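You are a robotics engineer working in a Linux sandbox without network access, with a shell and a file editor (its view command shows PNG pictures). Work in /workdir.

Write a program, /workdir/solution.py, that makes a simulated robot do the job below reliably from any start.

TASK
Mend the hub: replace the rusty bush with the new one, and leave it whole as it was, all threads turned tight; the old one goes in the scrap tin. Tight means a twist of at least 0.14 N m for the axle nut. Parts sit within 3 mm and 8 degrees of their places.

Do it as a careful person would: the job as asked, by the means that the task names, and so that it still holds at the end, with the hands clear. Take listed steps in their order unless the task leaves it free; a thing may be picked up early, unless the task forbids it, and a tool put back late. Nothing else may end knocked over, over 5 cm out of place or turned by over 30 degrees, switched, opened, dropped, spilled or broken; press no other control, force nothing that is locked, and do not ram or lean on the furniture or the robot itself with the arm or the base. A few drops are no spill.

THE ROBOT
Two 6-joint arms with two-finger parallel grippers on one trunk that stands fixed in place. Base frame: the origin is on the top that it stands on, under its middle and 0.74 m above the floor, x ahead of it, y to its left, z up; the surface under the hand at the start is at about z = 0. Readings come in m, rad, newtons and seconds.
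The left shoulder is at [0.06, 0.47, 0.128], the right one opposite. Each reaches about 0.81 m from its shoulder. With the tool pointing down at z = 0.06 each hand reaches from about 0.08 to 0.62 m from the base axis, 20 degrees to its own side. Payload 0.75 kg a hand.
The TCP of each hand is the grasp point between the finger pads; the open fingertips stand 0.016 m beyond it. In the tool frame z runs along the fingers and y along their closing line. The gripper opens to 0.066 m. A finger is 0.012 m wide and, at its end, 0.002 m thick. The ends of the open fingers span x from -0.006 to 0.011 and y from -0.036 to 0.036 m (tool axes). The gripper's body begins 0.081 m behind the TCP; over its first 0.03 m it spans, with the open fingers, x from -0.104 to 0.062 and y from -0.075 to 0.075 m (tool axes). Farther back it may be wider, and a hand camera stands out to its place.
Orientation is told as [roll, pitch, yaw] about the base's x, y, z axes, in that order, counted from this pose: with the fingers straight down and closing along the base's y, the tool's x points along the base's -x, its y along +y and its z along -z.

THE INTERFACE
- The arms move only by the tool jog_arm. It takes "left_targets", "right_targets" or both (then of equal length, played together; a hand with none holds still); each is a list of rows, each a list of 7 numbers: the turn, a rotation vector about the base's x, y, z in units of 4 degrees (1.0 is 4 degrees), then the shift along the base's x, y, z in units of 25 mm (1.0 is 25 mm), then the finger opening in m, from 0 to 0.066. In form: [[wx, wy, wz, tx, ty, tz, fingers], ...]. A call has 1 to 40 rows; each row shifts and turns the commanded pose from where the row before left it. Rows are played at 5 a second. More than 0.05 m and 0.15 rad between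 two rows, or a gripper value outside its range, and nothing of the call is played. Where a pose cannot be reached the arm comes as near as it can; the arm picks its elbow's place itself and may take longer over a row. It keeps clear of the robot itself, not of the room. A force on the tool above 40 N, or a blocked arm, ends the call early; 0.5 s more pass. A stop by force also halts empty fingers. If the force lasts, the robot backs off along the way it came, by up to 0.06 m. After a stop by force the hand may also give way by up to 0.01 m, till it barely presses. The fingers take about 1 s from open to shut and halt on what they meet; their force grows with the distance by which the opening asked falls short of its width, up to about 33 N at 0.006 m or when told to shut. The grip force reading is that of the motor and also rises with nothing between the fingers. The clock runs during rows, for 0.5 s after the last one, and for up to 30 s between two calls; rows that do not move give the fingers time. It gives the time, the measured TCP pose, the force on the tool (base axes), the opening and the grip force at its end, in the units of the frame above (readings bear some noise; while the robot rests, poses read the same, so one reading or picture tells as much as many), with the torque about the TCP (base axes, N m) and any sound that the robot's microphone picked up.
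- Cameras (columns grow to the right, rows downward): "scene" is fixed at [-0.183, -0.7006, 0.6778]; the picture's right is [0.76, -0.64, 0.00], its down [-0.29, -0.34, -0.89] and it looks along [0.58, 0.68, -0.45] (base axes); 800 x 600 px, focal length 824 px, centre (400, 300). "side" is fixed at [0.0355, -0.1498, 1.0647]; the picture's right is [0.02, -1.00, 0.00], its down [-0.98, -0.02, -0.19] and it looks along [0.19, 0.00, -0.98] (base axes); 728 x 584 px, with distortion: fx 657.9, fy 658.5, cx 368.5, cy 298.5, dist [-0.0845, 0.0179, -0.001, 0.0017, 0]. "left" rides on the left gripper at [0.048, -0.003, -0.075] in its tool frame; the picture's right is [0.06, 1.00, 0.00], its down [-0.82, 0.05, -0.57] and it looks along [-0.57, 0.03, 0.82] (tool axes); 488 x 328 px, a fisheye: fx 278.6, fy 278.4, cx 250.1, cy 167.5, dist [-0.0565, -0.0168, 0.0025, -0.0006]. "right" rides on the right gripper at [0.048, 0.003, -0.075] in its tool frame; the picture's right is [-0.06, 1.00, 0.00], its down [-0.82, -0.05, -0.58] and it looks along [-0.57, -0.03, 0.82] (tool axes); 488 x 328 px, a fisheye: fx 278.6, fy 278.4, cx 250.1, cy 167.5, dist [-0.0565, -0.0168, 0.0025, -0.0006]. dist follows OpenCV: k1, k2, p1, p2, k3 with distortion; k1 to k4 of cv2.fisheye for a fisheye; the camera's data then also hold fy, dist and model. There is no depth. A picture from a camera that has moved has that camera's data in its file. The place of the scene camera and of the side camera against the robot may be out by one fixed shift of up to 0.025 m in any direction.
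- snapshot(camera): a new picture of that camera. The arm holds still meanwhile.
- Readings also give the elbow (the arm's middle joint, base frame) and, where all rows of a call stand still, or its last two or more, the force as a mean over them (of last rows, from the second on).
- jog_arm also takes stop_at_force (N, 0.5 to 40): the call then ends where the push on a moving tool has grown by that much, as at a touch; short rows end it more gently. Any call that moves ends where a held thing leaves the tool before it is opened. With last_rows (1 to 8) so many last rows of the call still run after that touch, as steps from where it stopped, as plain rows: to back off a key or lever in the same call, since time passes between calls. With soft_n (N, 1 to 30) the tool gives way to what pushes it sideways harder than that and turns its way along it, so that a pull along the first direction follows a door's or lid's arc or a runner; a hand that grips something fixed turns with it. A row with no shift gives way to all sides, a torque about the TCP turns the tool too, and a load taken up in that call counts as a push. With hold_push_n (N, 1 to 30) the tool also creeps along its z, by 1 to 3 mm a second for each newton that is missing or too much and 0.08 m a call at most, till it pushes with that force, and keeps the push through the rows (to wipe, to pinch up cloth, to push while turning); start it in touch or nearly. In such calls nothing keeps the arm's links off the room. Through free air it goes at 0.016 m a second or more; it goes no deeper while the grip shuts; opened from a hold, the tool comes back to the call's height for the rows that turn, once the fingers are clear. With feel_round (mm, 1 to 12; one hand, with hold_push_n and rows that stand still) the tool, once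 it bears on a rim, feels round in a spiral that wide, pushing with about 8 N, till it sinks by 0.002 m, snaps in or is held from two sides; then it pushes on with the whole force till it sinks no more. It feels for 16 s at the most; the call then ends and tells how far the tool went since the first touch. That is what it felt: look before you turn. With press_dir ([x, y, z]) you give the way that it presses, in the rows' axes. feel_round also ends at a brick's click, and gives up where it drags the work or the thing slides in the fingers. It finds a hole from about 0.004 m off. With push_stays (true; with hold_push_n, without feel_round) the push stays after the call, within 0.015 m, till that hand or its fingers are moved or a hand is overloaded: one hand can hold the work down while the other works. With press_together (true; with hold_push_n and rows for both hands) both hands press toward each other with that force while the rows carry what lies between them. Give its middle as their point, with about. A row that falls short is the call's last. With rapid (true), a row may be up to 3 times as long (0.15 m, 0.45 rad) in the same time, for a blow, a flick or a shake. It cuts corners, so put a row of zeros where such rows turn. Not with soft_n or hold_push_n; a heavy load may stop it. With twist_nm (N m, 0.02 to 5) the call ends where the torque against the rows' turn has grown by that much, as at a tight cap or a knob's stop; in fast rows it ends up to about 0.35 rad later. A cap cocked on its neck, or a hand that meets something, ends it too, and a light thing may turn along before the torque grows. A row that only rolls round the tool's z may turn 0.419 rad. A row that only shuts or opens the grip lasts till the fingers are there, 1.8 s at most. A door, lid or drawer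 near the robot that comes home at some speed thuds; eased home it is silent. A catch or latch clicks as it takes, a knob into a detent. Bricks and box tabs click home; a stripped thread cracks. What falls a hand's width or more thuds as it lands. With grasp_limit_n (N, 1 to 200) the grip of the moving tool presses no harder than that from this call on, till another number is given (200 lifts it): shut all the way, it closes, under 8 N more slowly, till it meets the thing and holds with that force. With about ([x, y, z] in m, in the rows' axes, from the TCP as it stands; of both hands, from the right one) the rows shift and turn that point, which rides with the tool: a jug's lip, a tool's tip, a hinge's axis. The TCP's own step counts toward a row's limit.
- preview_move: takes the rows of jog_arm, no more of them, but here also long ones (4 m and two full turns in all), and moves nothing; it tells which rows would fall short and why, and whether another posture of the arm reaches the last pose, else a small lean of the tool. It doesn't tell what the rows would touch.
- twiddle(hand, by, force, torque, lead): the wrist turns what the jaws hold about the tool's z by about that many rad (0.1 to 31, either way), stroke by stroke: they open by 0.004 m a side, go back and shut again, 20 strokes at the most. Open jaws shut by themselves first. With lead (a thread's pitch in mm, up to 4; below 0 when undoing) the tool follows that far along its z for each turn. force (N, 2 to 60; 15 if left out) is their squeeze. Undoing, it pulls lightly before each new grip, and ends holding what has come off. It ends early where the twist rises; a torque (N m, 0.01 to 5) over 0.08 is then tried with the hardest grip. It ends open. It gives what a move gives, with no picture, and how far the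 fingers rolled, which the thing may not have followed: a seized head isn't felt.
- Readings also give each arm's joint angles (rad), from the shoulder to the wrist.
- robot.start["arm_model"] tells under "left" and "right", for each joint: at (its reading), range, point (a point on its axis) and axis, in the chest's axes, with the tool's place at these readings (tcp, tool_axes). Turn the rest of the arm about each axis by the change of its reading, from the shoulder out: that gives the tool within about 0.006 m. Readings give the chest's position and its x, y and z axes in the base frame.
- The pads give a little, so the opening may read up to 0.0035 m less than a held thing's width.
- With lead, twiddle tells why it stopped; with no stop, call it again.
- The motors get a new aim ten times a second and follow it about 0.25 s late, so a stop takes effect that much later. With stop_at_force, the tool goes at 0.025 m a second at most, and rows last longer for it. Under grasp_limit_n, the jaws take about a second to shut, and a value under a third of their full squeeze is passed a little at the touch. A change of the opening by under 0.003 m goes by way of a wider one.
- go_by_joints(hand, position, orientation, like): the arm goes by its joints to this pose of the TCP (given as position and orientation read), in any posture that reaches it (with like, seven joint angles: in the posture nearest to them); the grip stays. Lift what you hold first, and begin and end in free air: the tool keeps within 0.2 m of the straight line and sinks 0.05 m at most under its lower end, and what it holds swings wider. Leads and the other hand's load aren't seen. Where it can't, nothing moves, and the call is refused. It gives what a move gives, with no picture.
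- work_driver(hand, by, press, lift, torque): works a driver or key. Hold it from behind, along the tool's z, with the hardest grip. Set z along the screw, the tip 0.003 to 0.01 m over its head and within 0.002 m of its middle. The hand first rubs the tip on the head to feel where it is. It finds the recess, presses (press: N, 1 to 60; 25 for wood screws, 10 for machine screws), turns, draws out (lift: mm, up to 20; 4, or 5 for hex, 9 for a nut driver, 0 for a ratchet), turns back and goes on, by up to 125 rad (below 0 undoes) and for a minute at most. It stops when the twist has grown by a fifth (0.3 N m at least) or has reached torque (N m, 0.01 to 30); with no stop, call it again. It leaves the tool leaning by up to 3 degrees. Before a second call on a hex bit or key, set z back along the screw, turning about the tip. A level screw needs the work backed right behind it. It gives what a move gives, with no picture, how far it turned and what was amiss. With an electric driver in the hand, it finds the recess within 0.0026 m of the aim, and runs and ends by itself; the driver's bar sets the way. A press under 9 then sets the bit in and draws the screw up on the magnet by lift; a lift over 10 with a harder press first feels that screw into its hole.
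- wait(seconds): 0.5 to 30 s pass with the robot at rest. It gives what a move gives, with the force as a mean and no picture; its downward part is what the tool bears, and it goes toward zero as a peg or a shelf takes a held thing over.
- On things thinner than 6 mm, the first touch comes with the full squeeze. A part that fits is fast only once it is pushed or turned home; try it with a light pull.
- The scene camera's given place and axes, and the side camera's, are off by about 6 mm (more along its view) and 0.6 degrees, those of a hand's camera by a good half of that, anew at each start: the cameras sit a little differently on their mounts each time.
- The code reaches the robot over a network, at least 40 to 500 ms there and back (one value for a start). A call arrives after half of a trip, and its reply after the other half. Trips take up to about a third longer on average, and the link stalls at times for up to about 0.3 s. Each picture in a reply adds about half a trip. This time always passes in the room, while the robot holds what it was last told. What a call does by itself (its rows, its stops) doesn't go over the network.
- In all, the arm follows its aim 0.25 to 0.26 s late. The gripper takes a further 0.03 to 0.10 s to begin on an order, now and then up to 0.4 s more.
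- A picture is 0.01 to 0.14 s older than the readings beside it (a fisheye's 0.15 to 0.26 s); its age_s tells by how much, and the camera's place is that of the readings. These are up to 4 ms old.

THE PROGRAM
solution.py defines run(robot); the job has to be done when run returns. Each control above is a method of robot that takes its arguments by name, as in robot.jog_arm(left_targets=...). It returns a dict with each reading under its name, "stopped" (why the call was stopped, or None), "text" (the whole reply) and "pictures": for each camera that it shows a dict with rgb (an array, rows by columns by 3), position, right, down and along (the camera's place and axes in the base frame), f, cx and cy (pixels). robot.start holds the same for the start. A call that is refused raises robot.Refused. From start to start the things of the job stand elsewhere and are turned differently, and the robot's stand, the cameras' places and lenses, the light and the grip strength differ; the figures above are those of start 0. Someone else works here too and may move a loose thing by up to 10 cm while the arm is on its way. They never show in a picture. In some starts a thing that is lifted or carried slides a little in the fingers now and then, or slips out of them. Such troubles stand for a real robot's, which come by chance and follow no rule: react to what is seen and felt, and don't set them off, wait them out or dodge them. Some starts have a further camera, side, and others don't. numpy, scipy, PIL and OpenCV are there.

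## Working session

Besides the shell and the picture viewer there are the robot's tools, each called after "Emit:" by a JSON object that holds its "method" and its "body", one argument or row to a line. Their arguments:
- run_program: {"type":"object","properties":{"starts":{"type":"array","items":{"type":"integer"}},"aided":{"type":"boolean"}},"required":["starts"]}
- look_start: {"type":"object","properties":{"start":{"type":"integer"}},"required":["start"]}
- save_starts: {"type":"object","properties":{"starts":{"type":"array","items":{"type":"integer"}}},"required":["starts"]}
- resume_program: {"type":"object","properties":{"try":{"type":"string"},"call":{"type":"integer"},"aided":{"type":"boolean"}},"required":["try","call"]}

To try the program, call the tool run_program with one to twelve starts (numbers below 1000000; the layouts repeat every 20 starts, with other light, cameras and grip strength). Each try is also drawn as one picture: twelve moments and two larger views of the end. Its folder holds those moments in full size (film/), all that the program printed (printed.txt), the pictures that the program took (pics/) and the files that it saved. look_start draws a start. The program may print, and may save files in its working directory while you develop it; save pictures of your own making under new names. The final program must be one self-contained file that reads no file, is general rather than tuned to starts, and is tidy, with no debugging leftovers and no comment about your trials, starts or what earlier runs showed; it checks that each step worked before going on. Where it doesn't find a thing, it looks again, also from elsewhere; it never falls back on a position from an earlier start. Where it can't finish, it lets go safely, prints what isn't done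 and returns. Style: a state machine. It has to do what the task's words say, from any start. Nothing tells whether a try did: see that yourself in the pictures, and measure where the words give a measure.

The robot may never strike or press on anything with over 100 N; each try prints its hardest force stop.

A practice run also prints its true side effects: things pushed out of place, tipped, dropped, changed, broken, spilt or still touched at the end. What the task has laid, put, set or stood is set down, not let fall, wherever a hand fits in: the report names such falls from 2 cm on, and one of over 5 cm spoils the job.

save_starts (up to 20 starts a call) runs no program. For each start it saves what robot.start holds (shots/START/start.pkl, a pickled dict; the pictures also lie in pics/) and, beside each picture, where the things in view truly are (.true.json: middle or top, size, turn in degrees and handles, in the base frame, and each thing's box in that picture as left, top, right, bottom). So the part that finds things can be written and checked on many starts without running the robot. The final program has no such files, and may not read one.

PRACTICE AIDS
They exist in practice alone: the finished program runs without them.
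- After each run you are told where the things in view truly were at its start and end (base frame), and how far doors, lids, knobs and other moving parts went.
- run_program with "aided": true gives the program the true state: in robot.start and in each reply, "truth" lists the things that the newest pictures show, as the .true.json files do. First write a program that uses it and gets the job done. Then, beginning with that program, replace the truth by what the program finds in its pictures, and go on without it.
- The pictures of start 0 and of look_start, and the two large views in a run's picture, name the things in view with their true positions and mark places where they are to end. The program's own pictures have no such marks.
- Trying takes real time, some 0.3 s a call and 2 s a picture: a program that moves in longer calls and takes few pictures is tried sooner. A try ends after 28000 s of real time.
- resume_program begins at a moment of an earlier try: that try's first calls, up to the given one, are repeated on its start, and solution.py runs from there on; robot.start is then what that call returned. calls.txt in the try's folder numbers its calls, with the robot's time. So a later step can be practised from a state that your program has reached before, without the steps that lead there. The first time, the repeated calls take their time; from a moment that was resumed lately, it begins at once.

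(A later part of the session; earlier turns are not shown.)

View /workdir/v/a.png

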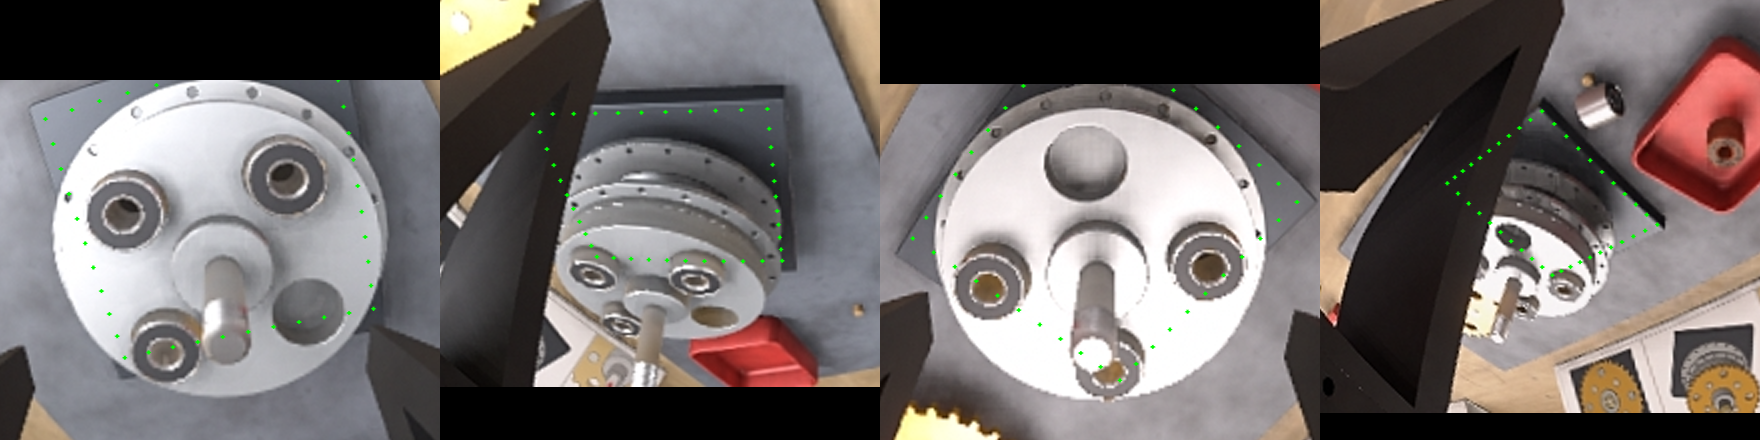

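```bash
cd /workdir && ls && wc -l src/* && cat build.sh && cat src/a_base.py src/b_cam.py
```

```text
build.sh
cam.py
e.py
e_survey.py
ed.py
geo.py
lib0.py
mont.py
old
pics
plot.py
runs
shots
sm.py
solution.py
src
start0
t.py
t2.py
t3.py
t4.py
t5.py
t6.py
t_lie.py
t_tin.py
tl.py
v
x_cal.py
x_t.py
  128 src/a_base.py
  151 src/b_cam.py
  258 src/c_models.py
  321 src/c_parts.py
  250 src/d_arm.py
   87 src/dev.py
  154 src/e_bench.py
  351 src/f_hands.py
  295 src/g_job.py
 1995 total
cd /workdir
cat src/[a-g]_*.py src/dev.py > solution.py
[ -n "$1" ] && echo "RESUME = $1" >> solution.py
[ -n "$2" ] && cat $2 >> solution.py
python3 -c "import solution"
from functools import cached_property

import cv2
import numpy as np
from scipy.optimize import least_squares
from scipy.spatial.transform import Rotation

MM = 1e-3
DEG = np.pi / 180
UP = np.array([0.0, 0.0, 1.0])
FINGERS_DOWN = np.diag([-1.0, 1.0, -1.0])
OPEN = 0.066
TIP = 0.016
HOVER = 0.007
ROLL = 2.75
NEAR, FAR = 0.06, 0.47
LINE = 2
SURE = 0.6
PITCH = 0.00125


def unit(v):
    return v / (np.linalg.norm(v, axis=-1, keepdims=True) + 1e-12)


def turn(vector):
    return cv2.Rodrigues(np.asarray(vector, float))[0]


def turn_vector(R):
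    return Rotation.from_matrix(R).as_rotvec()


def about_z(angle):
    return turn(UP * angle)


def wrap(angle, period=2 * np.pi):
    return (angle + period / 2) % period - period / 2


def heading(v):
    return float(np.arctan2(v[1], v[0]))


def toward(angle):
    return np.array([np.cos(angle), np.sin(angle), 0.0])


def at_height(p, z):
    return np.array([p[0], p[1], z])


def apart(a, b):
    return float(np.hypot(a[0] - b[0], a[1] - b[1]))


def tool_axes(yaw, lean=0.0):
    """Tool axes with the camera looking toward yaw and the fingers leaning that way."""
    return about_z(yaw) @ turn([0, -lean, 0]) @ FINGERS_DOWN


class Setback(Exception):
    """A step did not work out."""


class Kinematics:
    """The six moving joints of one arm, from the model that the robot gives."""

    def __init__(self, start, name):
        model = start['arm_model'][name]
        chest, axes = np.array(start['chest position']), np.array(start['chest axes']).T
        self.used = [i for i, (lo, hi) in enumerate(model['range']) if hi > lo]
        self.at = np.array(model['at'])[self.used]
        self.points = np.array(model['point'])[self.used] @ axes.T + chest
        self.axes = unit(np.array(model['axis'])[self.used] @ axes.T)
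        self.tcp = axes @ model['tcp'] + chest
        self.tool = axes @ Rotation.from_matrix(np.array(model['tool_axes']).T).as_matrix()
        self.shoulder, elbow, wrist = self.points[[1, 2, 4]]
        upper, fore = elbow - self.shoulder, wrist - elbow
        self.hand = np.linalg.norm(self.tcp - wrist)
        self.span = np.linalg.norm(upper) + np.linalg.norm(fore)
        self.straight = self.at[2] - np.arctan2(np.cross(upper, fore) @ self.axes[2], upper @ fore)
        self.facing = heading(wrist - self.shoulder)
        self.roll_sign = np.sign(self.axes[5] @ self.tool[:, 2])
        self.low, self.high = (np.array(model['range'])[self.used] + [0.17, -0.17]).T
        self.low[2], self.low[4] = self.straight + 0.2, 0.3

    def forward(self, q):
        """TCP, tool axes and Jacobian (shift over turn)."""
        R, t = np.eye(3), np.zeros(3)
        points, axes = [], []
        for point, axis, angle in zip(self.points, self.axes, q - self.at):
            points.append(R @ point + t)
            axes.append(R @ axis)
            R = R @ turn(axis * angle)
            t = points[-1] - R @ point
        p = R @ self.tcp + t
        return p, R @ self.tool, np.vstack([np.cross(axes, p - np.array(points)).T, np.array(axes).T])

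    def error(self, q, p, R):
        now, axes, J = self.forward(q)
        return np.r_[p - now, turn_vector(R @ axes.T)], J

    def inverse(self, p, R, q=None):
        """The joints for a pose, near q or else with the elbow up; None if there are none."""
        if self.stretch(p, R) >= 1:
            return None
        fresh = q is None
        if fresh:
            swing = wrap(self.bearing(p - R[:, 2] * self.hand) - self.facing) * self.axes[0, 2]
            q = np.array([self.at[0] + swing, 0, 1.4, 0, 1.5, 0])
            q[5] = self.roll_sign * heading(self.forward(q)[1].T @ R[:, 0])
        for _ in range(60):
            error, J = self.error(q, p, R)
            if np.abs(error).max() < 1e-6:
                return np.r_[q[:5], wrap(q[5])] if fresh else q
            step = np.linalg.solve(J.T @ J + 1e-7 * np.eye(6), J.T @ error)
            q = q + step * min(1.0, 0.25 / np.abs(step).max())
            q[2] = max(q[2], self.straight + 0.01)
        return None

    def stretch(self, p, R):
        """Distance from shoulder to wrist as a share of the straight arm."""
        return np.linalg.norm(p - R[:, 2] * self.hand - self.shoulder) / self.span

    def bearing(self, p):
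        return heading(p - self.shoulder)


class View:
    """One picture of a fisheye hand camera. Pixel centres lie on whole numbers."""

    def __init__(self, picture):
        self.rgb = np.asarray(picture['rgb'])
        self.image = self.rgb.astype(np.float32)
        self.focal = np.array([picture['f'], picture.get('fy', picture['f'])])
        self.middle = np.array([picture['cx'], picture['cy']]) - 0.5
        self.dist = np.asarray(picture['dist'], float)
        self.p = np.array(picture['position'], float)
        axes = np.array([picture['right'], picture['down'], picture['along']], float).T
        self.R = Rotation.from_matrix(axes).as_matrix()
        self.clear = self.lens_mask()

    def lens_mask(self):
        rows, columns = np.indices(self.rgb.shape[:2])
        mask = np.hypot(columns - self.middle[0], rows - self.middle[1]) < 0.88 * self.focal[0]
        mask[:3] = mask[-3:] = mask[:, :3] = mask[:, -3:] = False
        return mask

    @cached_property
    def grain(self):
        """The edges' directions as complex numbers with the angle doubled; faint edges give small ones."""
        image = cv2.GaussianBlur(self.image, (0, 0), 0.8)
        slope = (cv2.Sobel(image, -1, 1, 0) + 1j * cv2.Sobel(image, -1, 0, 1)) / 8
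        return ((slope ** 2).mean(2) / ((np.abs(slope) ** 2).mean(2) + 9) * self.clear).astype(np.complex64)

    def bend(self, angle):
        a, k = angle * angle, self.dist
        return 1 + a * (k[0] + a * (k[1] + a * (k[2] + a * k[3])))

    def pixel(self, X):
        """Pixels of points given in the camera's axes."""
        r = np.hypot(X[..., 0], X[..., 1]) + 1e-12
        angle = np.minimum(np.arctan2(r, X[..., 2]), 1.4)
        return X[..., :2] * (angle * self.bend(angle) / r)[..., None] * self.focal + self.middle

    def project(self, P):
        return self.pixel((P - self.p) @ self.R)

    def ray(self, uv):
        xy = (np.asarray(uv, float) - self.middle) / self.focal
        r = np.hypot(xy[..., 0], xy[..., 1]) + 1e-12
        angle = r
        for _ in range(12):
            angle = r / self.bend(angle)
        return np.concatenate([xy * (np.sin(angle) / r)[..., None], np.cos(angle)[..., None]], -1) @ self.R.T

    def on_level(self, uv, z):
        ray = self.ray(uv)
        return self.p + ray * ((z - self.p[2]) / ray[..., 2])[..., None]

    def sees(self, uv):
        rows, columns = self.clear.shape
        at = np.clip(np.round(uv), 0, [columns - 1, rows - 1]).astype(int)
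        return self.clear[at[..., 1], at[..., 0]]

    def cover(self, P):
        """Leave out the pixels behind a thing with these points."""
        hull = cv2.convexHull(np.round(self.project(P)).astype(np.int32))
        mask = cv2.fillConvexPoly(np.zeros(self.clear.shape, np.uint8), hull, 1)
        self.clear &= cv2.dilate(mask, np.ones((7, 7), np.uint8)) == 0
        self.__dict__.pop('grain', None)

    def colours(self, uv, image=None):
        flat = np.asarray(uv, np.float32).reshape(-1, 2)
        count = len(flat)
        flat = np.resize(flat, (-(-count // 512), 512, 2))
        out = cv2.remap(self.image if image is None else image, flat[..., 0], flat[..., 1],
                        cv2.INTER_CUBIC, borderMode=cv2.BORDER_REPLICATE)
        return out.reshape((-1,) + out.shape[2:])[:count].reshape(np.shape(uv)[:-1] + out.shape[2:])

    def normals(self, P, N, T):
        """Pixels of edge points and the edge's normals there, on the side of N."""
        uv = self.project(P)
        t = unit(self.project(P + T * 1e-4) - uv)
        n = np.stack([t[:, 1], -t[:, 0]], 1)
        return uv, n * np.where(((self.project(P + N * 1e-4) - uv) * n).sum(1) < 0, -1, 1)[:, None]

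    def edges(self, uv, n, reach, sign=0):
        """Offset, strength and polarity of the best edge along each normal; the sign LINE asks for a bright line."""
        s = np.arange(-reach - 2.5, reach + 2.51, 0.5)
        t = np.stack([-n[:, 1], n[:, 0]], 1)
        across = uv[:, None] + n[:, None] * s[None, :, None]
        profile = sum(self.colours(across + t[:, None] * k) for k in (-0.7, 0, 0.7)) / 3
        slope, s, sign = profile[:, 4:-2] - profile[:, 2:-4], s[3:-3], np.reshape(sign, (-1, 1))
        before, middle, after = profile[:, :-6].mean(2), profile[:, 3:-3].mean(2), profile[:, 6:].mean(2)
        line = np.where(middle > np.maximum(before, after), middle - (before + after) / 2, 0)
        g = np.where(sign == LINE, line, np.where(slope.mean(2) * sign >= 0, np.sqrt((slope ** 2).mean(2)), 0))
        peak = (g[:, 1:-1] >= g[:, :-2]) & (g[:, 1:-1] > g[:, 2:])
        best = np.argmax(np.where(peak, g[:, 1:-1] * np.exp(-0.5 * (s[1:-1] / reach) ** 2), 0), 1) + 1
        row = np.arange(len(uv))
        a, b, c = g[row, best - 1], g[row, best], g[row, best + 1]
        offset = s[best] + 0.5 * np.clip(0.5 * (a - c) / np.minimum(a - 2 * b + c, -1e-6), -1, 1)
        return offset, np.where(peak.any(1), b, 0), np.sign(slope[row, best].mean(1)) * (sign[:, 0] != LINE)


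def finger_edges(gap):
    """Points, outward normals and tangents of the fingers' outlines, in tool axes."""
    P, N, T = [], [], []
    for side in (-1, 1):
        near, far, root, outer, back = (np.array([x, side * (gap / 2 / MM + y), z]) * MM for x, y, z in (
            (9.0, 0.05, 16.07), (-1.5, 0.05, 16.07), (-14.85, 2.98, -30), (9.0, -0.4, 16.07), (15.55, 12.17, -15)))
        for a, b, normal, share in ((near, far, [0, -side, 0], np.linspace(0.25, 0.75, 8)),
                                    (far, root, [0, -side, 0], np.linspace(0.06, 0.95, 24)),
                                    (outer, back, [0, side, 0], np.linspace(0.08, 0.95, 20))):
            P.append(a + (b - a) * share[:, None])
            N.append(np.tile(normal, (len(share), 1)))
            T.append(np.tile(unit(b - a), (len(share), 1)))
    return np.concatenate(P), np.concatenate(N), np.concatenate(T)


def finger_mask(view, tool, gap):
    """The pixels that the fingers cover."""
    mask = np.zeros(view.clear.shape, np.uint8)
    for side in (-1, 1):
        corners = np.array([(-27, 5.6, -72), (-1.5, 0, 16), (9, 0, 16), (17, 15, -22), (27, 17, -27),
                            (29, 40, -30), (29, 60, -60), (10, 40, -72)]) * MM
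        corners[:, 1] = side * (corners[:, 1] + gap / 2)
        rim = np.concatenate([np.linspace(a, b, 8) for a, b in zip(corners, np.roll(corners, -1, 0))])
        cv2.fillPoly(mask, [np.round(view.project(tool.place(rim))).astype(np.int32)], 1)
    return cv2.dilate(mask, np.ones((5, 5), np.uint8)) > 0


def fit_mount(view, mount, gap):
    """The camera's true place and axes in the tool frame, from the outlines of the dark fingers."""
    P, N, T = finger_edges(gap)
    shade = np.log(cv2.GaussianBlur(view.image.mean(2), (0, 0), 1.5) + 10)

    def place(x):
        view.p, view.R = mount.p + x[:3] * MM, mount.R @ turn(x[3:] * MM)
        return view.project(P)

    def refine(x):
        for reach in (8, 5, 3, 2):
            place(x)
            uv, n = view.normals(P, N, T)
            offset, strength, _ = view.edges(uv, n, reach, 1)
            seen, ok = uv + n * offset[:, None], strength > 6
            x = least_squares(lambda x: np.r_[((place(x) - seen) * n).sum(1)[ok] / 0.5, x / [3, 3, 5, 4, 4, 4]],
                              x, loss='cauchy', f_scale=max(1.0, reach / 3)).x
        share = np.mean(ok & (np.abs(((place(x) - seen) * n).sum(1)) < 0.6))
        return Fit(view.p, view.R, share)

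    place(np.zeros(6))
    shifts = grid(np.zeros(3), 13, 1, np.arange(-14, 15, 2))
    uv, across = view.project(P - shifts[:, None] * MM), view.normals(P, N, T)[1] * 3
    contrast = np.clip(view.colours(uv + across, shade) - view.colours(uv - across, shade), -0.6, 0.6).mean(1)
    return best(refine(np.r_[shifts[k], 0, 0, 0]) for k in np.argsort(-contrast)[:12:4])
```

```bash
cd /workdir && cat src/c_models.py
```

```text
BOARD = 0.012
STAND_TOP = 0.022
HUB_TOP = 0.092
BUSH_TOP = 0.102
PLATE = 0.110
BOSS_TOP = 0.125
NUT_SEAT = 0.139
NUT_FREE = 0.1465
AXLE_TOP = 0.154
PIN_CIRCLE = 0.03625
TIN_TOP = 0.04
FINE = ((3, None), (2, None), (1.5, None))


def circle(radius, z, count, centre=(0, 0), first=0.0, side=1):
    """Points, normals and tangents of a level circle; side -1 makes it a hole."""
    a = first + np.arange(count) * 2 * np.pi / count
    N = np.stack([np.cos(a), np.sin(a), 0 * a], 1)
    return N * radius + [centre[0], centre[1], z], N * side, np.cross(UP, N)


def polygon(corners, shares):
    step = np.roll(corners, -1, 0) - corners
    T = np.tile(unit(step), (len(shares), 1))
    return np.concatenate([corners + step * share for share in shares]), np.cross(T, UP), T


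def hexagon(radius, z, centre=(0, 0), shares=(0.2, 0.4, 0.6, 0.8)):
    return polygon(circle(radius, z, 6, centre)[0], shares)


class Shape:
    """The edges of a thing in its own frame, each as (points, kind, name, polarity).

    The kind tells when an edge shows: 'flat' with the top face, 'top' where the wall below it faces away, 'foot' where
    the wall above it faces the camera, 'rim' in either case. Polarity 1 means brighter along the normal.
    Blocks are upright cylinders (x, y, radius, low, high) that hide edges.
    """

    def __init__(self, edges, blocks=()):
        self.P, self.N, self.T = (np.concatenate([edge[0][k] for edge in edges]) for k in range(3))
        self.kind, self.name, self.sign = (np.concatenate([[edge[k]] * len(edge[0][0]) for edge in edges])
                                           for k in (1, 2, 3))
        self.kinds = [self.kind == kind for kind in ('flat', 'top', 'foot', 'rim')]
        self.blocks = blocks

    def visible(self, eye):
        sight = unit(eye - self.P)
        above, facing = sight[:, 2] > 0.25, (sight * self.N).sum(1) > 0.05
        ok = np.select(self.kinds, [above, above & ~facing, facing, above | facing], False)
        for x, y, radius, low, high in self.blocks:
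            for z in np.linspace(low, high, 8):
                Q = self.P + sight * ((z - self.P[:, 2]) / sight[:, 2])[:, None]
                ok &= (z < self.P[:, 2] + 0.002) | (np.hypot(Q[:, 0] - x, Q[:, 1] - y) > radius)
        return ok


def seat_of(k):
    return PIN_CIRCLE * toward((k + 0.5) * np.pi / 2)


def sprocket_shape():
    """The sprocket about the middle of its plate's top, without what the axle and its parts may hide."""
    corners = [radius * toward(2.46 * DEG + k * 2 * np.pi / 34 + width / 2 / radius) for k in range(34)
               for radius, width in ((0.06414, -0.0055), (0.069, -0.0039), (0.069, 0.0039), (0.06414, 0.0055))]
    edges = [(polygon(np.array(corners), (0.5,)), 'top', 'teeth', 0),
             (circle(0.0205, 0.015, 36), 'top', 'boss', 0), (circle(0.0205, 0, 36), 'foot', 'boss', 0)]
    for k in range(4):
        edges.append((circle(0.007, 0, 12, 0.04914 * toward(k * np.pi / 2), side=-1), 'top', 'holes', 0))
        edges.append((hexagon(0.00658, 0.0017, seat_of(k), (0.35, 0.65)), 'flat', 'bolts', 0))
    return Shape(edges, [(0, 0, 0.0204, 0.001, 0.015), (0, 0, 0.012, 0.015, AXLE_TOP - PLATE)])


def spinning_sprocket_shape():
    """Those of its edges that do not depend on how it is spun."""
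    P, N, T = circle(0.0665, 0, 60)
    return Shape([((P, T, N), 'flat', 'flanks', 0), (circle(0.069, 0, 60), 'top', 'tips', 0),
                  (circle(0.06414, 0, 60), 'top', 'roots', 0), (circle(0.0205, 0.015, 24), 'rim', 'boss', 0)])


SPROCKET, SPINNING_SPROCKET = sprocket_shape(), spinning_sprocket_shape()


def hub_shape(rusty=None, empty=None):
    """The bare hub about the middle of its bushes' tops."""
    edges = [(circle(0.05455, -0.01, 90), 'rim', 'rim', -1), (circle(0.0628, -0.0292, 90), 'foot', 'flange', -1),
             (circle(0.0158, 0.001, 30), 'foot', 'collar', -1), (circle(0.0043, 0.0515, 14), 'flat', 'axle', 0)]
    blocks = [(0, 0, 0.006, 0.002, 0.049), (0, 0, 0.0156, -0.009, 0.001)]
    for k in range(4):
        centre = seat_of(k)[:2]
        if k == empty:
            edges.append((circle(0.0134, -0.0103, 36, centre, side=-1), 'foot', 'socket', -1))
            continue
        edges.append((circle(0.013, -0.0103, 28, centre), 'foot', 'feet', 1))
        if k == rusty:
            edges.append((circle(0.013, 0, 28, centre), 'top', 'rust', 1))
        else:
            edges.append((circle(0.0114, 0, 28, centre), 'flat', 'rings', 1))
            edges.append((circle(0.006, 0, 20, centre), 'flat', 'rings', LINE))
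        blocks.append((*centre, 0.0128, -0.009, 0))
    return Shape(edges, blocks)


def barrel_shape(radius, height):
    """A part on its side: its ends, and the streaks that light draws along its wall."""
    streaks = [circle(radius, -depth, 24) for depth in np.linspace(0.2, 0.8, 4) * height]
    return Shape([((P, N, np.tile(UP, (len(P), 1))), 'foot', 'wall', 0) for P, N, _ in streaks]
                 + [(circle(radius, -height, 36), 'foot', 'foot', 0), (circle(radius, 0, 36), 'rim', 'rim', 0)])


class Fit:
    """A thing's pose, with the share of its visible edge points that a picture bears out."""

    def __init__(self, p, R, share=0.0):
        self.p, self.R, self.share = np.array(p, float), R, share

    @property
    def yaw(self):
        return heading(self.R[:, 0])

    @property
    def tilt(self):
        return float(np.arccos(np.clip(self.R[2, 2], -1, 1)))

    @property
    def lies(self):
        return self.tilt > 45 * DEG

    def place(self, points):
        return points @ self.R.T + self.p

    def __matmul__(self, other):
        return Fit(self.place(other.p), self.R @ other.R)

    def inverse(self):
        return Fit(-self.p @ self.R, self.R.T)

    def shifted(self, step):
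        return Fit(self.p + step, self.R)

    def spun(self, angle):
        return Fit(self.p, about_z(angle) @ self.R)


def outline(view, shape, fit, use):
    return view.normals(fit.place(shape.P[use]), shape.N[use] @ fit.R.T, shape.T[use] @ fit.R.T)


def fit_shape(view, shape, guess, stages, shift=0.01, tilt=0.05, spin=0.1, level=None, anchor=None):
    """Pull a shape onto the picture's edges. Stages are (reach in px, edge names or None for all).

    shift, level (height), tilt and spin say how far the pose is expected to lie from anchor (or guess).
    """
    anchor = anchor or guess
    spread = np.array([shift, shift, level or shift, tilt, tilt, spin, 0.15])
    x = np.r_[guess.p - anchor.p, turn_vector(guess.R @ anchor.R.T), 0] / spread

    def pose(x):
        return Fit(anchor.p + x[:3] * spread[:3], turn(x[3:6] * spread[3:6]) @ anchor.R)

    for reach, names in stages:
        fit = pose(x)
        use = shape.visible((view.p - fit.p) @ fit.R) & view.sees(view.project(fit.place(shape.P)))
        if names:
            use &= np.isin(shape.name, names)
        if use.sum() < 8:
            return fit
        uv, n = outline(view, shape, fit, use)
        offset, strength, polarity = view.edges(uv, n, reach, shape.sign[use])
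        seen, ok = uv + n * offset[:, None], strength > 2.5
        weight = ok * np.sqrt(np.minimum(strength / 10, 1))

        def miss(x):
            return ((view.project(pose(x).place(shape.P[use])) - seen) * n).sum(1) + x[6] * spread[6] * polarity

        scale = max(0.4, reach / 4)
        for _ in range(5):
            r = miss(x)
            J = np.stack([(miss(x + step) - r) / 1e-3 for step in np.eye(7) * 1e-3], 1)
            w = weight ** 2 / (1 + (r / scale) ** 2) / (2 * scale) ** 2
            x = x - np.linalg.solve(J.T @ (J * w[:, None]) + np.eye(7), J.T @ (w * r) + x)
    fit = pose(x)
    fit.share = np.sum(ok & (np.abs(miss(x)) < 0.7)) / max(use.sum(), len(use) / 5)
    return fit


def slide(view, shape, guess, reach, step=1):
    """The guess, shifted at its height by up to reach px to where the edges' directions suit it best, and that score."""
    use = shape.visible((view.p - guess.p) @ guess.R)
    if not use.any():
        return Fit(guess.p, guess.R)
    uv, n = outline(view, shape, guess, use)
    shifts = np.arange(-reach, reach + 1, step)
    rows, columns = view.clear.shape
    u = np.clip(np.round(uv[:, 0]).astype(int)[:, None, None] + shifts[None, None], 0, columns - 1)
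    v = np.clip(np.round(uv[:, 1]).astype(int)[:, None, None] + shifts[None, :, None], 0, rows - 1)
    suits = (((n[:, 0] - 1j * n[:, 1]) ** 2)[:, None, None] * view.grain[v, u]).real
    scores = np.array([suits[shape.name[use] == name].mean(0) for name in np.unique(shape.name[use])])
    score = (scores.mean(0) + scores.min(0)) / 2
    row, column = np.unravel_index(score.argmax(), score.shape)
    p = view.on_level(view.project(guess.p) + shifts[[column, row]], guess.p[2])
    return Fit(p, guess.R, score.max())


def agreement(view, shape, places, axes, blur):
    """How well the edges' directions, spread by blur px, suit the shape at each of many like poses."""
    use = shape.visible((view.p - places[0]) @ axes[0])
    P, T = (points[use] @ axes.transpose(0, 2, 1) for points in (shape.P, shape.T))
    uv = view.project(P + places[:, None])
    t = unit(view.project(P + places[:, None] + T * 1e-4) - uv)
    grain = view.colours(uv, cv2.GaussianBlur(view.grain[..., None].view(np.float32), (0, 0), blur))
    suits = ((t[..., 1] + 1j * t[..., 0]) ** 2 * (grain[..., 0] + 1j * grain[..., 1])).real
    return sum(suits[:, shape.name[use] == name].mean(1) for name in np.unique(shape.name[use])) / 4


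def best(fits):
    return max(fits, key=lambda fit: fit.share)


def grid(centre, half, step, heights=(0.0,)):
    axis = np.arange(-half, half + step / 2, step)
    return np.stack(np.meshgrid(axis, axis, heights), -1).reshape(-1, 3) + centre


def toothed(view, places, axes, blur):
    """How much busier the picture is on the ring of teeth than just inside it, for a sprocket at each of many poses."""
    busy = cv2.GaussianBlur(np.abs(view.grain), (0, 0), blur)
    teeth, plate = (view.colours(view.project(circle(radius, 0, 50)[0] @ axes.transpose(0, 2, 1) + places[:, None]), busy)
                    for radius in (0.0665, 0.059))
    return (teeth - plate).mean(1)


def find_sprocket(view, guess, radius, tilt, spin):
    """The best fit of the sprocket within radius of the guess, and tilted and spun from it by up to these angles."""
    sight = guess.p - view.p
    across = np.array([view.R[:, 0], unit(np.cross(sight, view.R[:, 0])), unit(sight)])
    pixels = view.focal[0] / np.linalg.norm(sight)
    random, x = np.random.default_rng(0), np.zeros((1, 6))
    for blur, scale in ((0.002, 1), (0.0015, 0.3), (0.00125, 0.15), (0.001, 0.08)):
        steps = random.uniform(-scale, scale, (1500, 6)) * [radius, radius, 0.015, tilt, tilt, 0]
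        x = np.vstack([x, random.choice(x, len(steps)) + steps])
        places, axes = guess.p + x[:, :3] @ across, guess.R @ Rotation.from_rotvec(x[:, 3:]).as_matrix()
        score = toothed(view, places, axes, blur * pixels)
        if scale < 1:
            score += agreement(view, SPINNING_SPROCKET, places, axes, blur * pixels)
        order = np.argsort(-score)[:30]
        x = x[order]
    spins = np.array([about_z(angle) for angle in np.arange(-spin, spin, 1.5 * DEG)])
    rough = [guess]
    for k in order[::10]:
        score = agreement(view, SPROCKET, np.tile(places[k], (len(spins), 1)), axes[k] @ spins, 2)
        rough.append(Fit(places[k], axes[k] @ spins[score.argmax()]))
    plain = ('holes', 'bolts', 'boss')
    fit = best(fit_shape(view, SPROCKET, fit, ((5, plain), (3, plain), (2, plain)), tilt=0.06) for fit in rough)
    quarters = (0, np.pi / 2) if spin >= np.pi / 4 else (0,)
    return best(fit_shape(view, SPROCKET, Fit(fit.p, fit.R @ about_z(angle)), FINE) for angle in quarters)
```

```bash
cd /workdir && cat src/c_parts.py
```

```text
class Part:
    """A loose part, with its frame in the middle of its top face.

    pose is where it was last known to be, and seated tells that this is its place on the hub.
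    spot is where it is to be put down, and missed lists the places where a hand came for it in vain.
    """

    boss = 0.0
    period = None
    entry = AXLE_TOP
    stretch = 0.955
    lean = 26
    room = 0.055
    lying_leans = range(38, -20, -4)

    def __init__(self, name, face, top, width, height, depth):
        self.name, self.top, self.width, self.height, self.depth = name, top, width, height, depth
        self.radius = width / 2
        self.face, self.barrel = Shape(face), barrel_shape(width / 2, height)
        self.end = Shape(face + [(circle(width / 2, -height, 36), 'foot', 'foot', 0)])
        self.pinch = np.array([0.003, 0, TIP - 0.004])
        self.pose, self.seated, self.spot, self.missed = None, False, None, []

    def hull(self):
        return np.vstack([circle(self.radius, z, 16)[0] for z in (0, -self.height)])

    def middle(self, fit):
        return fit.p - fit.R[:, 2] * self.height / 2

    def summit(self, fit):
        return max(fit.place(self.hull())[:, 2].max(), fit.p[2] + self.boss)

    def rise(self, fit):
        """How far it has to go up from this pose on its seat to be clear."""
        return self.entry + HOVER - fit.p[2] + self.height

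    def standing(self, spot, yaw=0.0):
        return Fit(spot + UP * self.height, about_z(yaw))

    def lying(self, spot, yaw):
        """On its side, with the top face toward yaw."""
        R = about_z(yaw) @ turn([0, np.pi / 2, 0]) @ about_z(np.pi / 2)
        return Fit(spot + UP * self.width / 2 + R[:, 2] * self.height / 2, R)

    def ends(self, fit):
        """The two ways to tell how it lies: with either end as its top."""
        return [self.lying(self.middle(fit) - UP * self.width / 2, heading(fit.R[:, 2] * side)) for side in (1, -1)]

    def resting(self, fit):
        """The nearest pose in which it stands or lies level."""
        return self.ends(fit)[0] if fit.lies else self.standing(self.middle(fit) - UP * self.height / 2, fit.yaw)

    def hold(self, yaw, lean):
        """Its pose in a tool that takes it from above, turned against it by yaw."""
        R = tool_axes(yaw, lean)
        below = 0.004 * np.cos(lean) + 0.005 * abs(np.sin(lean))
        return Fit(UP * (self.boss - self.depth + below) - R @ self.pinch, R).inverse()

    def lying_hold(self, lean):
        """Its pose in a tool that takes it as it lies, with the camera facing its top."""
        pose, R = self.lying(np.zeros(3), np.pi), tool_axes(0, lean)
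        return Fit(np.array([-self.height / 6, 0, self.width / 2 - 0.002]) - R @ self.pinch, R).inverse() @ pose

    def spins(self):
        """The turns about its axis that make no difference on the hub."""
        return np.arange(-180, 180, 10) * DEG

    def locate(self, view, guess, radius, depth=0.007, tilt=0.015):
        """The best fit of its face within radius of the guess, and up to depth nearer or farther."""
        sight = guess.p - view.p
        reach = int(radius / np.linalg.norm(sight) * view.focal[0]) + 1
        if guess.lies:
            shape, spins = self.end, np.arange(-3, 4) * 8 * DEG
        else:
            shape, spins = self.face, np.arange(-0.4, 0.5, 0.2) * self.period if self.period else [0.0]
        rough = [best(slide(view, shape, guess.shifted(unit(sight) * farther).spun(spin), reach) for spin in spins)
                 for farther in (-depth, 0, depth)]
        return best(fit_shape(view, shape, fit, FINE, 0.005, tilt, 0.15 if len(spins) > 1 else tilt) for fit in rough)

    def in_hand(self, view, tool, hold):
        """Its pose in the fingers. Distance and tilt show poorly, so they stay unless it has clearly slid or tipped."""
        def seen(tip, reach):
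            guess = slide(view, self.face, tool @ Fit(hold.p, turn([0, tip, 0]) @ hold.R), reach)
            return fit_shape(view, self.face, guess, FINE, 0.003, 0.01, 0.05)

        held, fit = tool @ hold, seen(0, 8)
        kept = Fit(view.p + unit(fit.p - view.p) * np.linalg.norm(held.p - view.p), held.R, fit.share)
        slid = np.linalg.norm(kept.p - held.p) > 1.5 * MM
        if slid or fit.share < 0.8:
            other = best(seen(tip, 22) for tip in np.arange(-6, 7) * 5 * DEG)
            moved = np.linalg.norm(np.cross(other.p - held.p, unit(held.p - view.p))) > 1.5 * MM
            if (moved or other.R[:, 2] @ held.R[:, 2] < np.cos(8 * DEG)) and other.share > fit.share + 0.15:
                return other
        return fit if slid else kept

    def sits(self, view, seat):
        """Whether the picture shows it on its seat."""
        fit = self.locate(view, seat, 0.004)
        note('seated', self.name, round(fit.share, 2), change(fit, seat))
        return fit.share > 0.8 and apart(view.on_level(view.project(fit.p), seat.p[2]), seat.p) < 0.0035

    def scan(self, view, level, centre, radius, count=4):
        """The likeliest standing and lying poses of the part on a level within radius of centre."""
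        rows, columns = view.clear.shape
        tiles = np.stack(np.meshgrid(np.arange(20, columns, 40), np.arange(20, rows, 40)), -1).reshape(-1, 2)
        standing, lying = [], []
        for tile in tiles[view.ray(tiles)[:, 2] < -0.45]:
            spot = view.on_level(tile, level)
            if (apart(spot, centre) < radius + 0.1 * np.linalg.norm(spot - view.p)
                    and view.clear[tile[1] - 20:tile[1] + 20, tile[0] - 20:tile[0] + 20].any()):
                standing.append(slide(view, self.face, self.standing(spot), 20))
                lying += [slide(view, self.barrel, self.lying(spot, heading(view.p - spot) + yaw), 20, 2)
                          for yaw in np.arange(-90, 90, 15) * DEG]
        standing, lying = (distinct([fit for fit in fits if apart(fit.p, centre) < radius], count)
                           for fits in (standing, lying))
        return [self.locate(view, fit, 0.002) for fit in standing], lying


class Nut(Part):
    period = np.pi / 3
    stretch = 0.978
    lying_leans = (4, 8, 0, 12, 16, 20, -4, -8)

    def __init__(self):
        face = [(hexagon(0.01047, 0, shares=np.linspace(0.2, 0.8, 6)), 'rim', 'rim', 0),
                (circle(0.006, 0, 24, side=-1), 'flat', 'bores', 0)]
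        super().__init__('axle nut', face, NUT_FREE + 0.011, 0.019, 0.011, 0.008)
        self.radius, self.pinch[0] = 0.011, 0.0
        self.walls = Shape([(hexagon(0.01097, z, shares=np.linspace(0.15, 0.85, 8)), 'foot', name, 0)
                            for z, name in ((0.0012, 'rim'), (-0.0094, 'foot'))]
                           + [(circle(0.0063, 0.0009, 24), 'foot', 'bore', 0)])

    def lying_hold(self, lean):
        """Its corners give no grip, so the fingertips go behind it, to tip it over."""
        R = tool_axes(0, lean)
        return Fit(np.array([0.023 + 0.012 * np.tan(lean), 0, 0.007]) - R[:, 2] * TIP, R).inverse() @ self.lying(np.zeros(3), np.pi)

    def on_axle(self, view, axle):
        """Its height and turn on the axle, from the edges that face the camera."""
        tries = [slide(view, self.walls, Fit(at_height(axle, z), about_z(yaw)), 0)
                 for z in np.arange(NUT_SEAT - 0.001, NUT_FREE + 0.004, 0.0005) + self.height
                 for yaw in np.arange(0, self.period, 5 * DEG)]
        return fit_shape(view, self.walls, best(tries), FINE[1:], 0.0003, 0.005, 0.1, 0.002)

    def sits(self, view, seat):
        """Its brass shows against the grey of the boss."""
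        fit = self.on_axle(view, seat.p)
        brass = tint(ring_colour(view, fit.p - UP * 0.005, 0.01), ring_colour(view, at_height(seat.p, BOSS_TOP), 0.0155))
        note('seated nut', round(fit.share, 2), round(brass, 2), change(fit, seat))
        return fit.share > 0.45 and brass > 0.33


class Spacer(Part):
    def __init__(self):
        face = [(circle(0.01084, 0, 36), 'rim', 'rim', 0), (circle(0.0067, 0, 24, side=-1), 'flat', 'bores', 0)]
        super().__init__('spacer', face, NUT_SEAT, 0.022, 0.014, 0.010)

    def sits(self, view, seat):
        """Its wall shows dark against the boss."""
        wall, boss = ring_colour(view, seat.p - UP * 0.009, 0.011), ring_colour(view, at_height(seat.p, BOSS_TOP), 0.0155)
        note('seated spacer', round(wall.sum() / boss.sum(), 2))
        return wall.sum() < 0.72 * boss.sum()


class NewBush(Part):
    entry = BUSH_TOP

    def __init__(self):
        face = [(circle(0.01145, 0, 36), 'flat', 'rim', 1), (circle(0.00675, 0, 36, side=-1), 'flat', 'bores', 1)]
        super().__init__('new bush', face, BUSH_TOP, 0.026, 0.024, 0.0085)


class RustyBush(Part):
    entry = BUSH_TOP

    def __init__(self):
        face = [(circle(0.0125, 0, 36), 'rim', 'rim', 0), (circle(0.00505, 0, 16, side=-1), 'flat', 'bores', 0)]
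        super().__init__('rusty bush', face, BUSH_TOP, 0.026, 0.024, 0.0085)

    def sits(self, view, seat):
        return rust(view, seat.p) > 0.12


class Sprocket(Part):
    """Its frame lies in the middle of its plate's top; it is taken by its boss."""

    boss = BOSS_TOP - PLATE
    lean = 34
    room = 0.03

    def __init__(self):
        super().__init__('sprocket', [(circle(0.069, 0, 36), 'rim', 'rim', 0)], PLATE, 0.042, 0.026, 0.011)
        self.radius = 0.069

    def hull(self):
        return np.vstack([circle(radius, z, count)[0] for radius, z, count in (
            (0.069, -0.007, 36), (0.05, -0.007, 24), (0.04, -0.026, 20), (0.02, -0.026, 12))] + [-UP * 0.026])

    def spins(self):
        return [0.0]

    def resting(self, fit):
        return fit if fit.tilt > 2.5 * DEG else super().resting(fit)

    def locate(self, view, guess, radius, depth=None, tilt=None):
        return find_sprocket(view, guess, radius, 20 * DEG, 45 * DEG)

    def in_hand(self, view, tool, hold):
        return find_sprocket(view, tool @ hold, 0.008, 20 * DEG, 15 * DEG)

    def sits(self, view, seat):
        fit = self.locate(view, seat, 0.008)
        note('seated sprocket', round(fit.share, 2), change(fit, seat))
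        return (fit.share > SURE and apart(fit.p, seat.p) < 0.012 and abs(fit.p[2] - seat.p[2]) < 0.008
                and abs(wrap(fit.yaw - seat.yaw)) < 6 * DEG)

    def scan(self, view, level, centre, radius, count=3):
        places = grid(at_height(centre, level + self.height), radius, 0.005)
        score = toothed(view, places, np.eye(3)[None], 2.5)
        rough = distinct([Fit(places[k], np.eye(3), score[k]) for k in np.argsort(-score)[:400]], count, 0.04)
        return [self.locate(view, fit, 0.015) for fit in rough], []


def distinct(fits, count, spacing=0.015):
    """The best fits that lie apart from each other."""
    chosen = []
    for fit in sorted(fits, key=lambda fit: -fit.share):
        if len(chosen) < count and all(apart(fit.p, other.p) > spacing for other in chosen):
            chosen.append(fit)
    return chosen


def find_bare_hub(view, guess, shape, radius, play):
    """The best fit of the bare hub within radius of the guess; play tells how far off its angles may be."""
    sight = guess.p - view.p
    reach = int(radius / np.linalg.norm(sight) * view.focal[0]) + 1
    rough = [best(slide(view, shape, Fit(guess.p + sight * height / sight[2], guess.R @ about_z(spin)), reach, 1 + reach // 20)
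                  for spin in (-play, 0, play)) for height in np.arange(-3, 4) * 0.003]
    return best(fit_shape(view, shape, fit, ((4, None),) + FINE, tilt=play, spin=play, anchor=Fit(fit.p, guess.R))
                for fit in rough + [guess])


def ring_colour(view, centre, radius):
    """The colour on that side of a level ring which faces the camera."""
    P, N, _ = circle(radius, 0, 36)
    near = N @ unit(at_height(view.p - centre, 0)) > 0.3
    return np.median(view.colours(view.project(centre + P[near])), 0) + 10


def tint(colour, grey):
    """How much blue a colour lacks against red, as a share; grey tells the colour cast."""
    return float(1 - colour[2] / colour[0] * grey[0] / grey[2])


def rust(view, top):
    """How brown the face of a bush shows against the hub round it."""
    return tint(ring_colour(view, top, 0.0095), ring_colour(view, at_height(top, HUB_TOP), 0.016))


def is_red(colours):
    red, green, blue = np.moveaxis(colours, -1, 0)
    return (red > 1.35 * green + 12) & (green - blue < 0.22 * (red - green))


def tin_outline(margin):
    corners = np.array([(1, 1, 0), (-1, 1, 0), (-1, -1, 0), (1, -1, 0)]) * (np.array([0.055, 0.0425, 0]) + margin)
    return polygon(corners, np.linspace(0.2, 0.8, 5))[0]


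def redness(view):
    red = is_red(cv2.GaussianBlur(view.image, (0, 0), 1)) & view.clear
    return cv2.GaussianBlur(red.astype(np.float32), (0, 0), 1.5)


def tin_scores(view, red, places, yaw, least):
    """How well the red tin suits each place; less than the share least of its rim in view counts against it."""
    a, b = (view.project(tin_outline(margin) @ about_z(yaw).T + places[:, None]) for margin in (-0.007, 0.007))
    seen = view.sees(a) & view.sees(b)
    gain = (view.colours(a, red) - view.colours(b, red)) * seen
    return gain.sum(1) / np.maximum(seen.sum(1), least * seen.shape[1])


def find_tin(view, least):
    """The pose of the red tin's rim, if the picture shows about the share least of it."""
    red = redness(view)
    _, _, sizes, middles = cv2.connectedComponentsWithStats((red > 0.5).astype(np.uint8))
    fits = []
    for middle in middles[1:][(sizes[1:, 4] > 800) & (view.ray(middles[1:])[:, 2] < -0.6)]:
        places = grid(view.on_level(middle, TIN_TOP), 0.03, 0.004)
        for yaw in np.arange(0, 180, 7.5) * DEG:
            score = tin_scores(view, red, places, yaw, least)
            fits.append(Fit(places[score > score.max() - 0.02].mean(0), about_z(yaw), score.max()))
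    return best(fits) if fits and best(fits).share > 0.72 else None


def holds_rust(view, tin):
    """Whether a patch inside the tin shows brown against its red."""
    inside = grid(-UP * 0.012, 0.046, 0.002)
    uv = view.project(tin.place(inside[np.abs(inside[:, 1]) < 0.035]))
    red, green, blue = view.colours(uv[view.sees(uv)], cv2.GaussianBlur(view.image, (0, 0), 1)).T + 10
    brown = (green - blue) / red
    note('brown', np.sum(brown > np.median(brown) + 0.075))
    return np.sum(brown > np.median(brown) + 0.075) > 45


def bare_places(view, centre, radius):
    """Places round centre where the picture shows bare ground within radius, and how doubtful each of them is."""
    step = 0.003
    places = grid(at_height(centre, BOARD / 2), 0.18, step)
    size = int(round(np.sqrt(len(places))))
    uv = view.project(places).reshape(size, size, 2)
    colours = view.colours(uv, cv2.GaussianBlur(view.image, (0, 0), 1))
    shade = cv2.GaussianBlur(np.log(np.maximum(colours, 0) + 20), (0, 0), 0.7)
    busy = np.hypot(cv2.Sobel(shade, -1, 1, 0), cv2.Sobel(shade, -1, 0, 1)).max(2)
    busy[~view.sees(uv) | is_red(colours)] = 9
    busy[[0, -1]] = busy[:, [0, -1]] = 9
    near, wide = (cv2.dilate(busy, cv2.getStructuringElement(cv2.MORPH_ELLIPSE, (2 * int(r / step) + 1,) * 2)).ravel()
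                  for r in (radius, radius + 0.025))
    return places[near < 0.8], (np.maximum(near, 0.3) + 0.4 * np.clip(wide, 0.5, 1.5))[near < 0.8]
```

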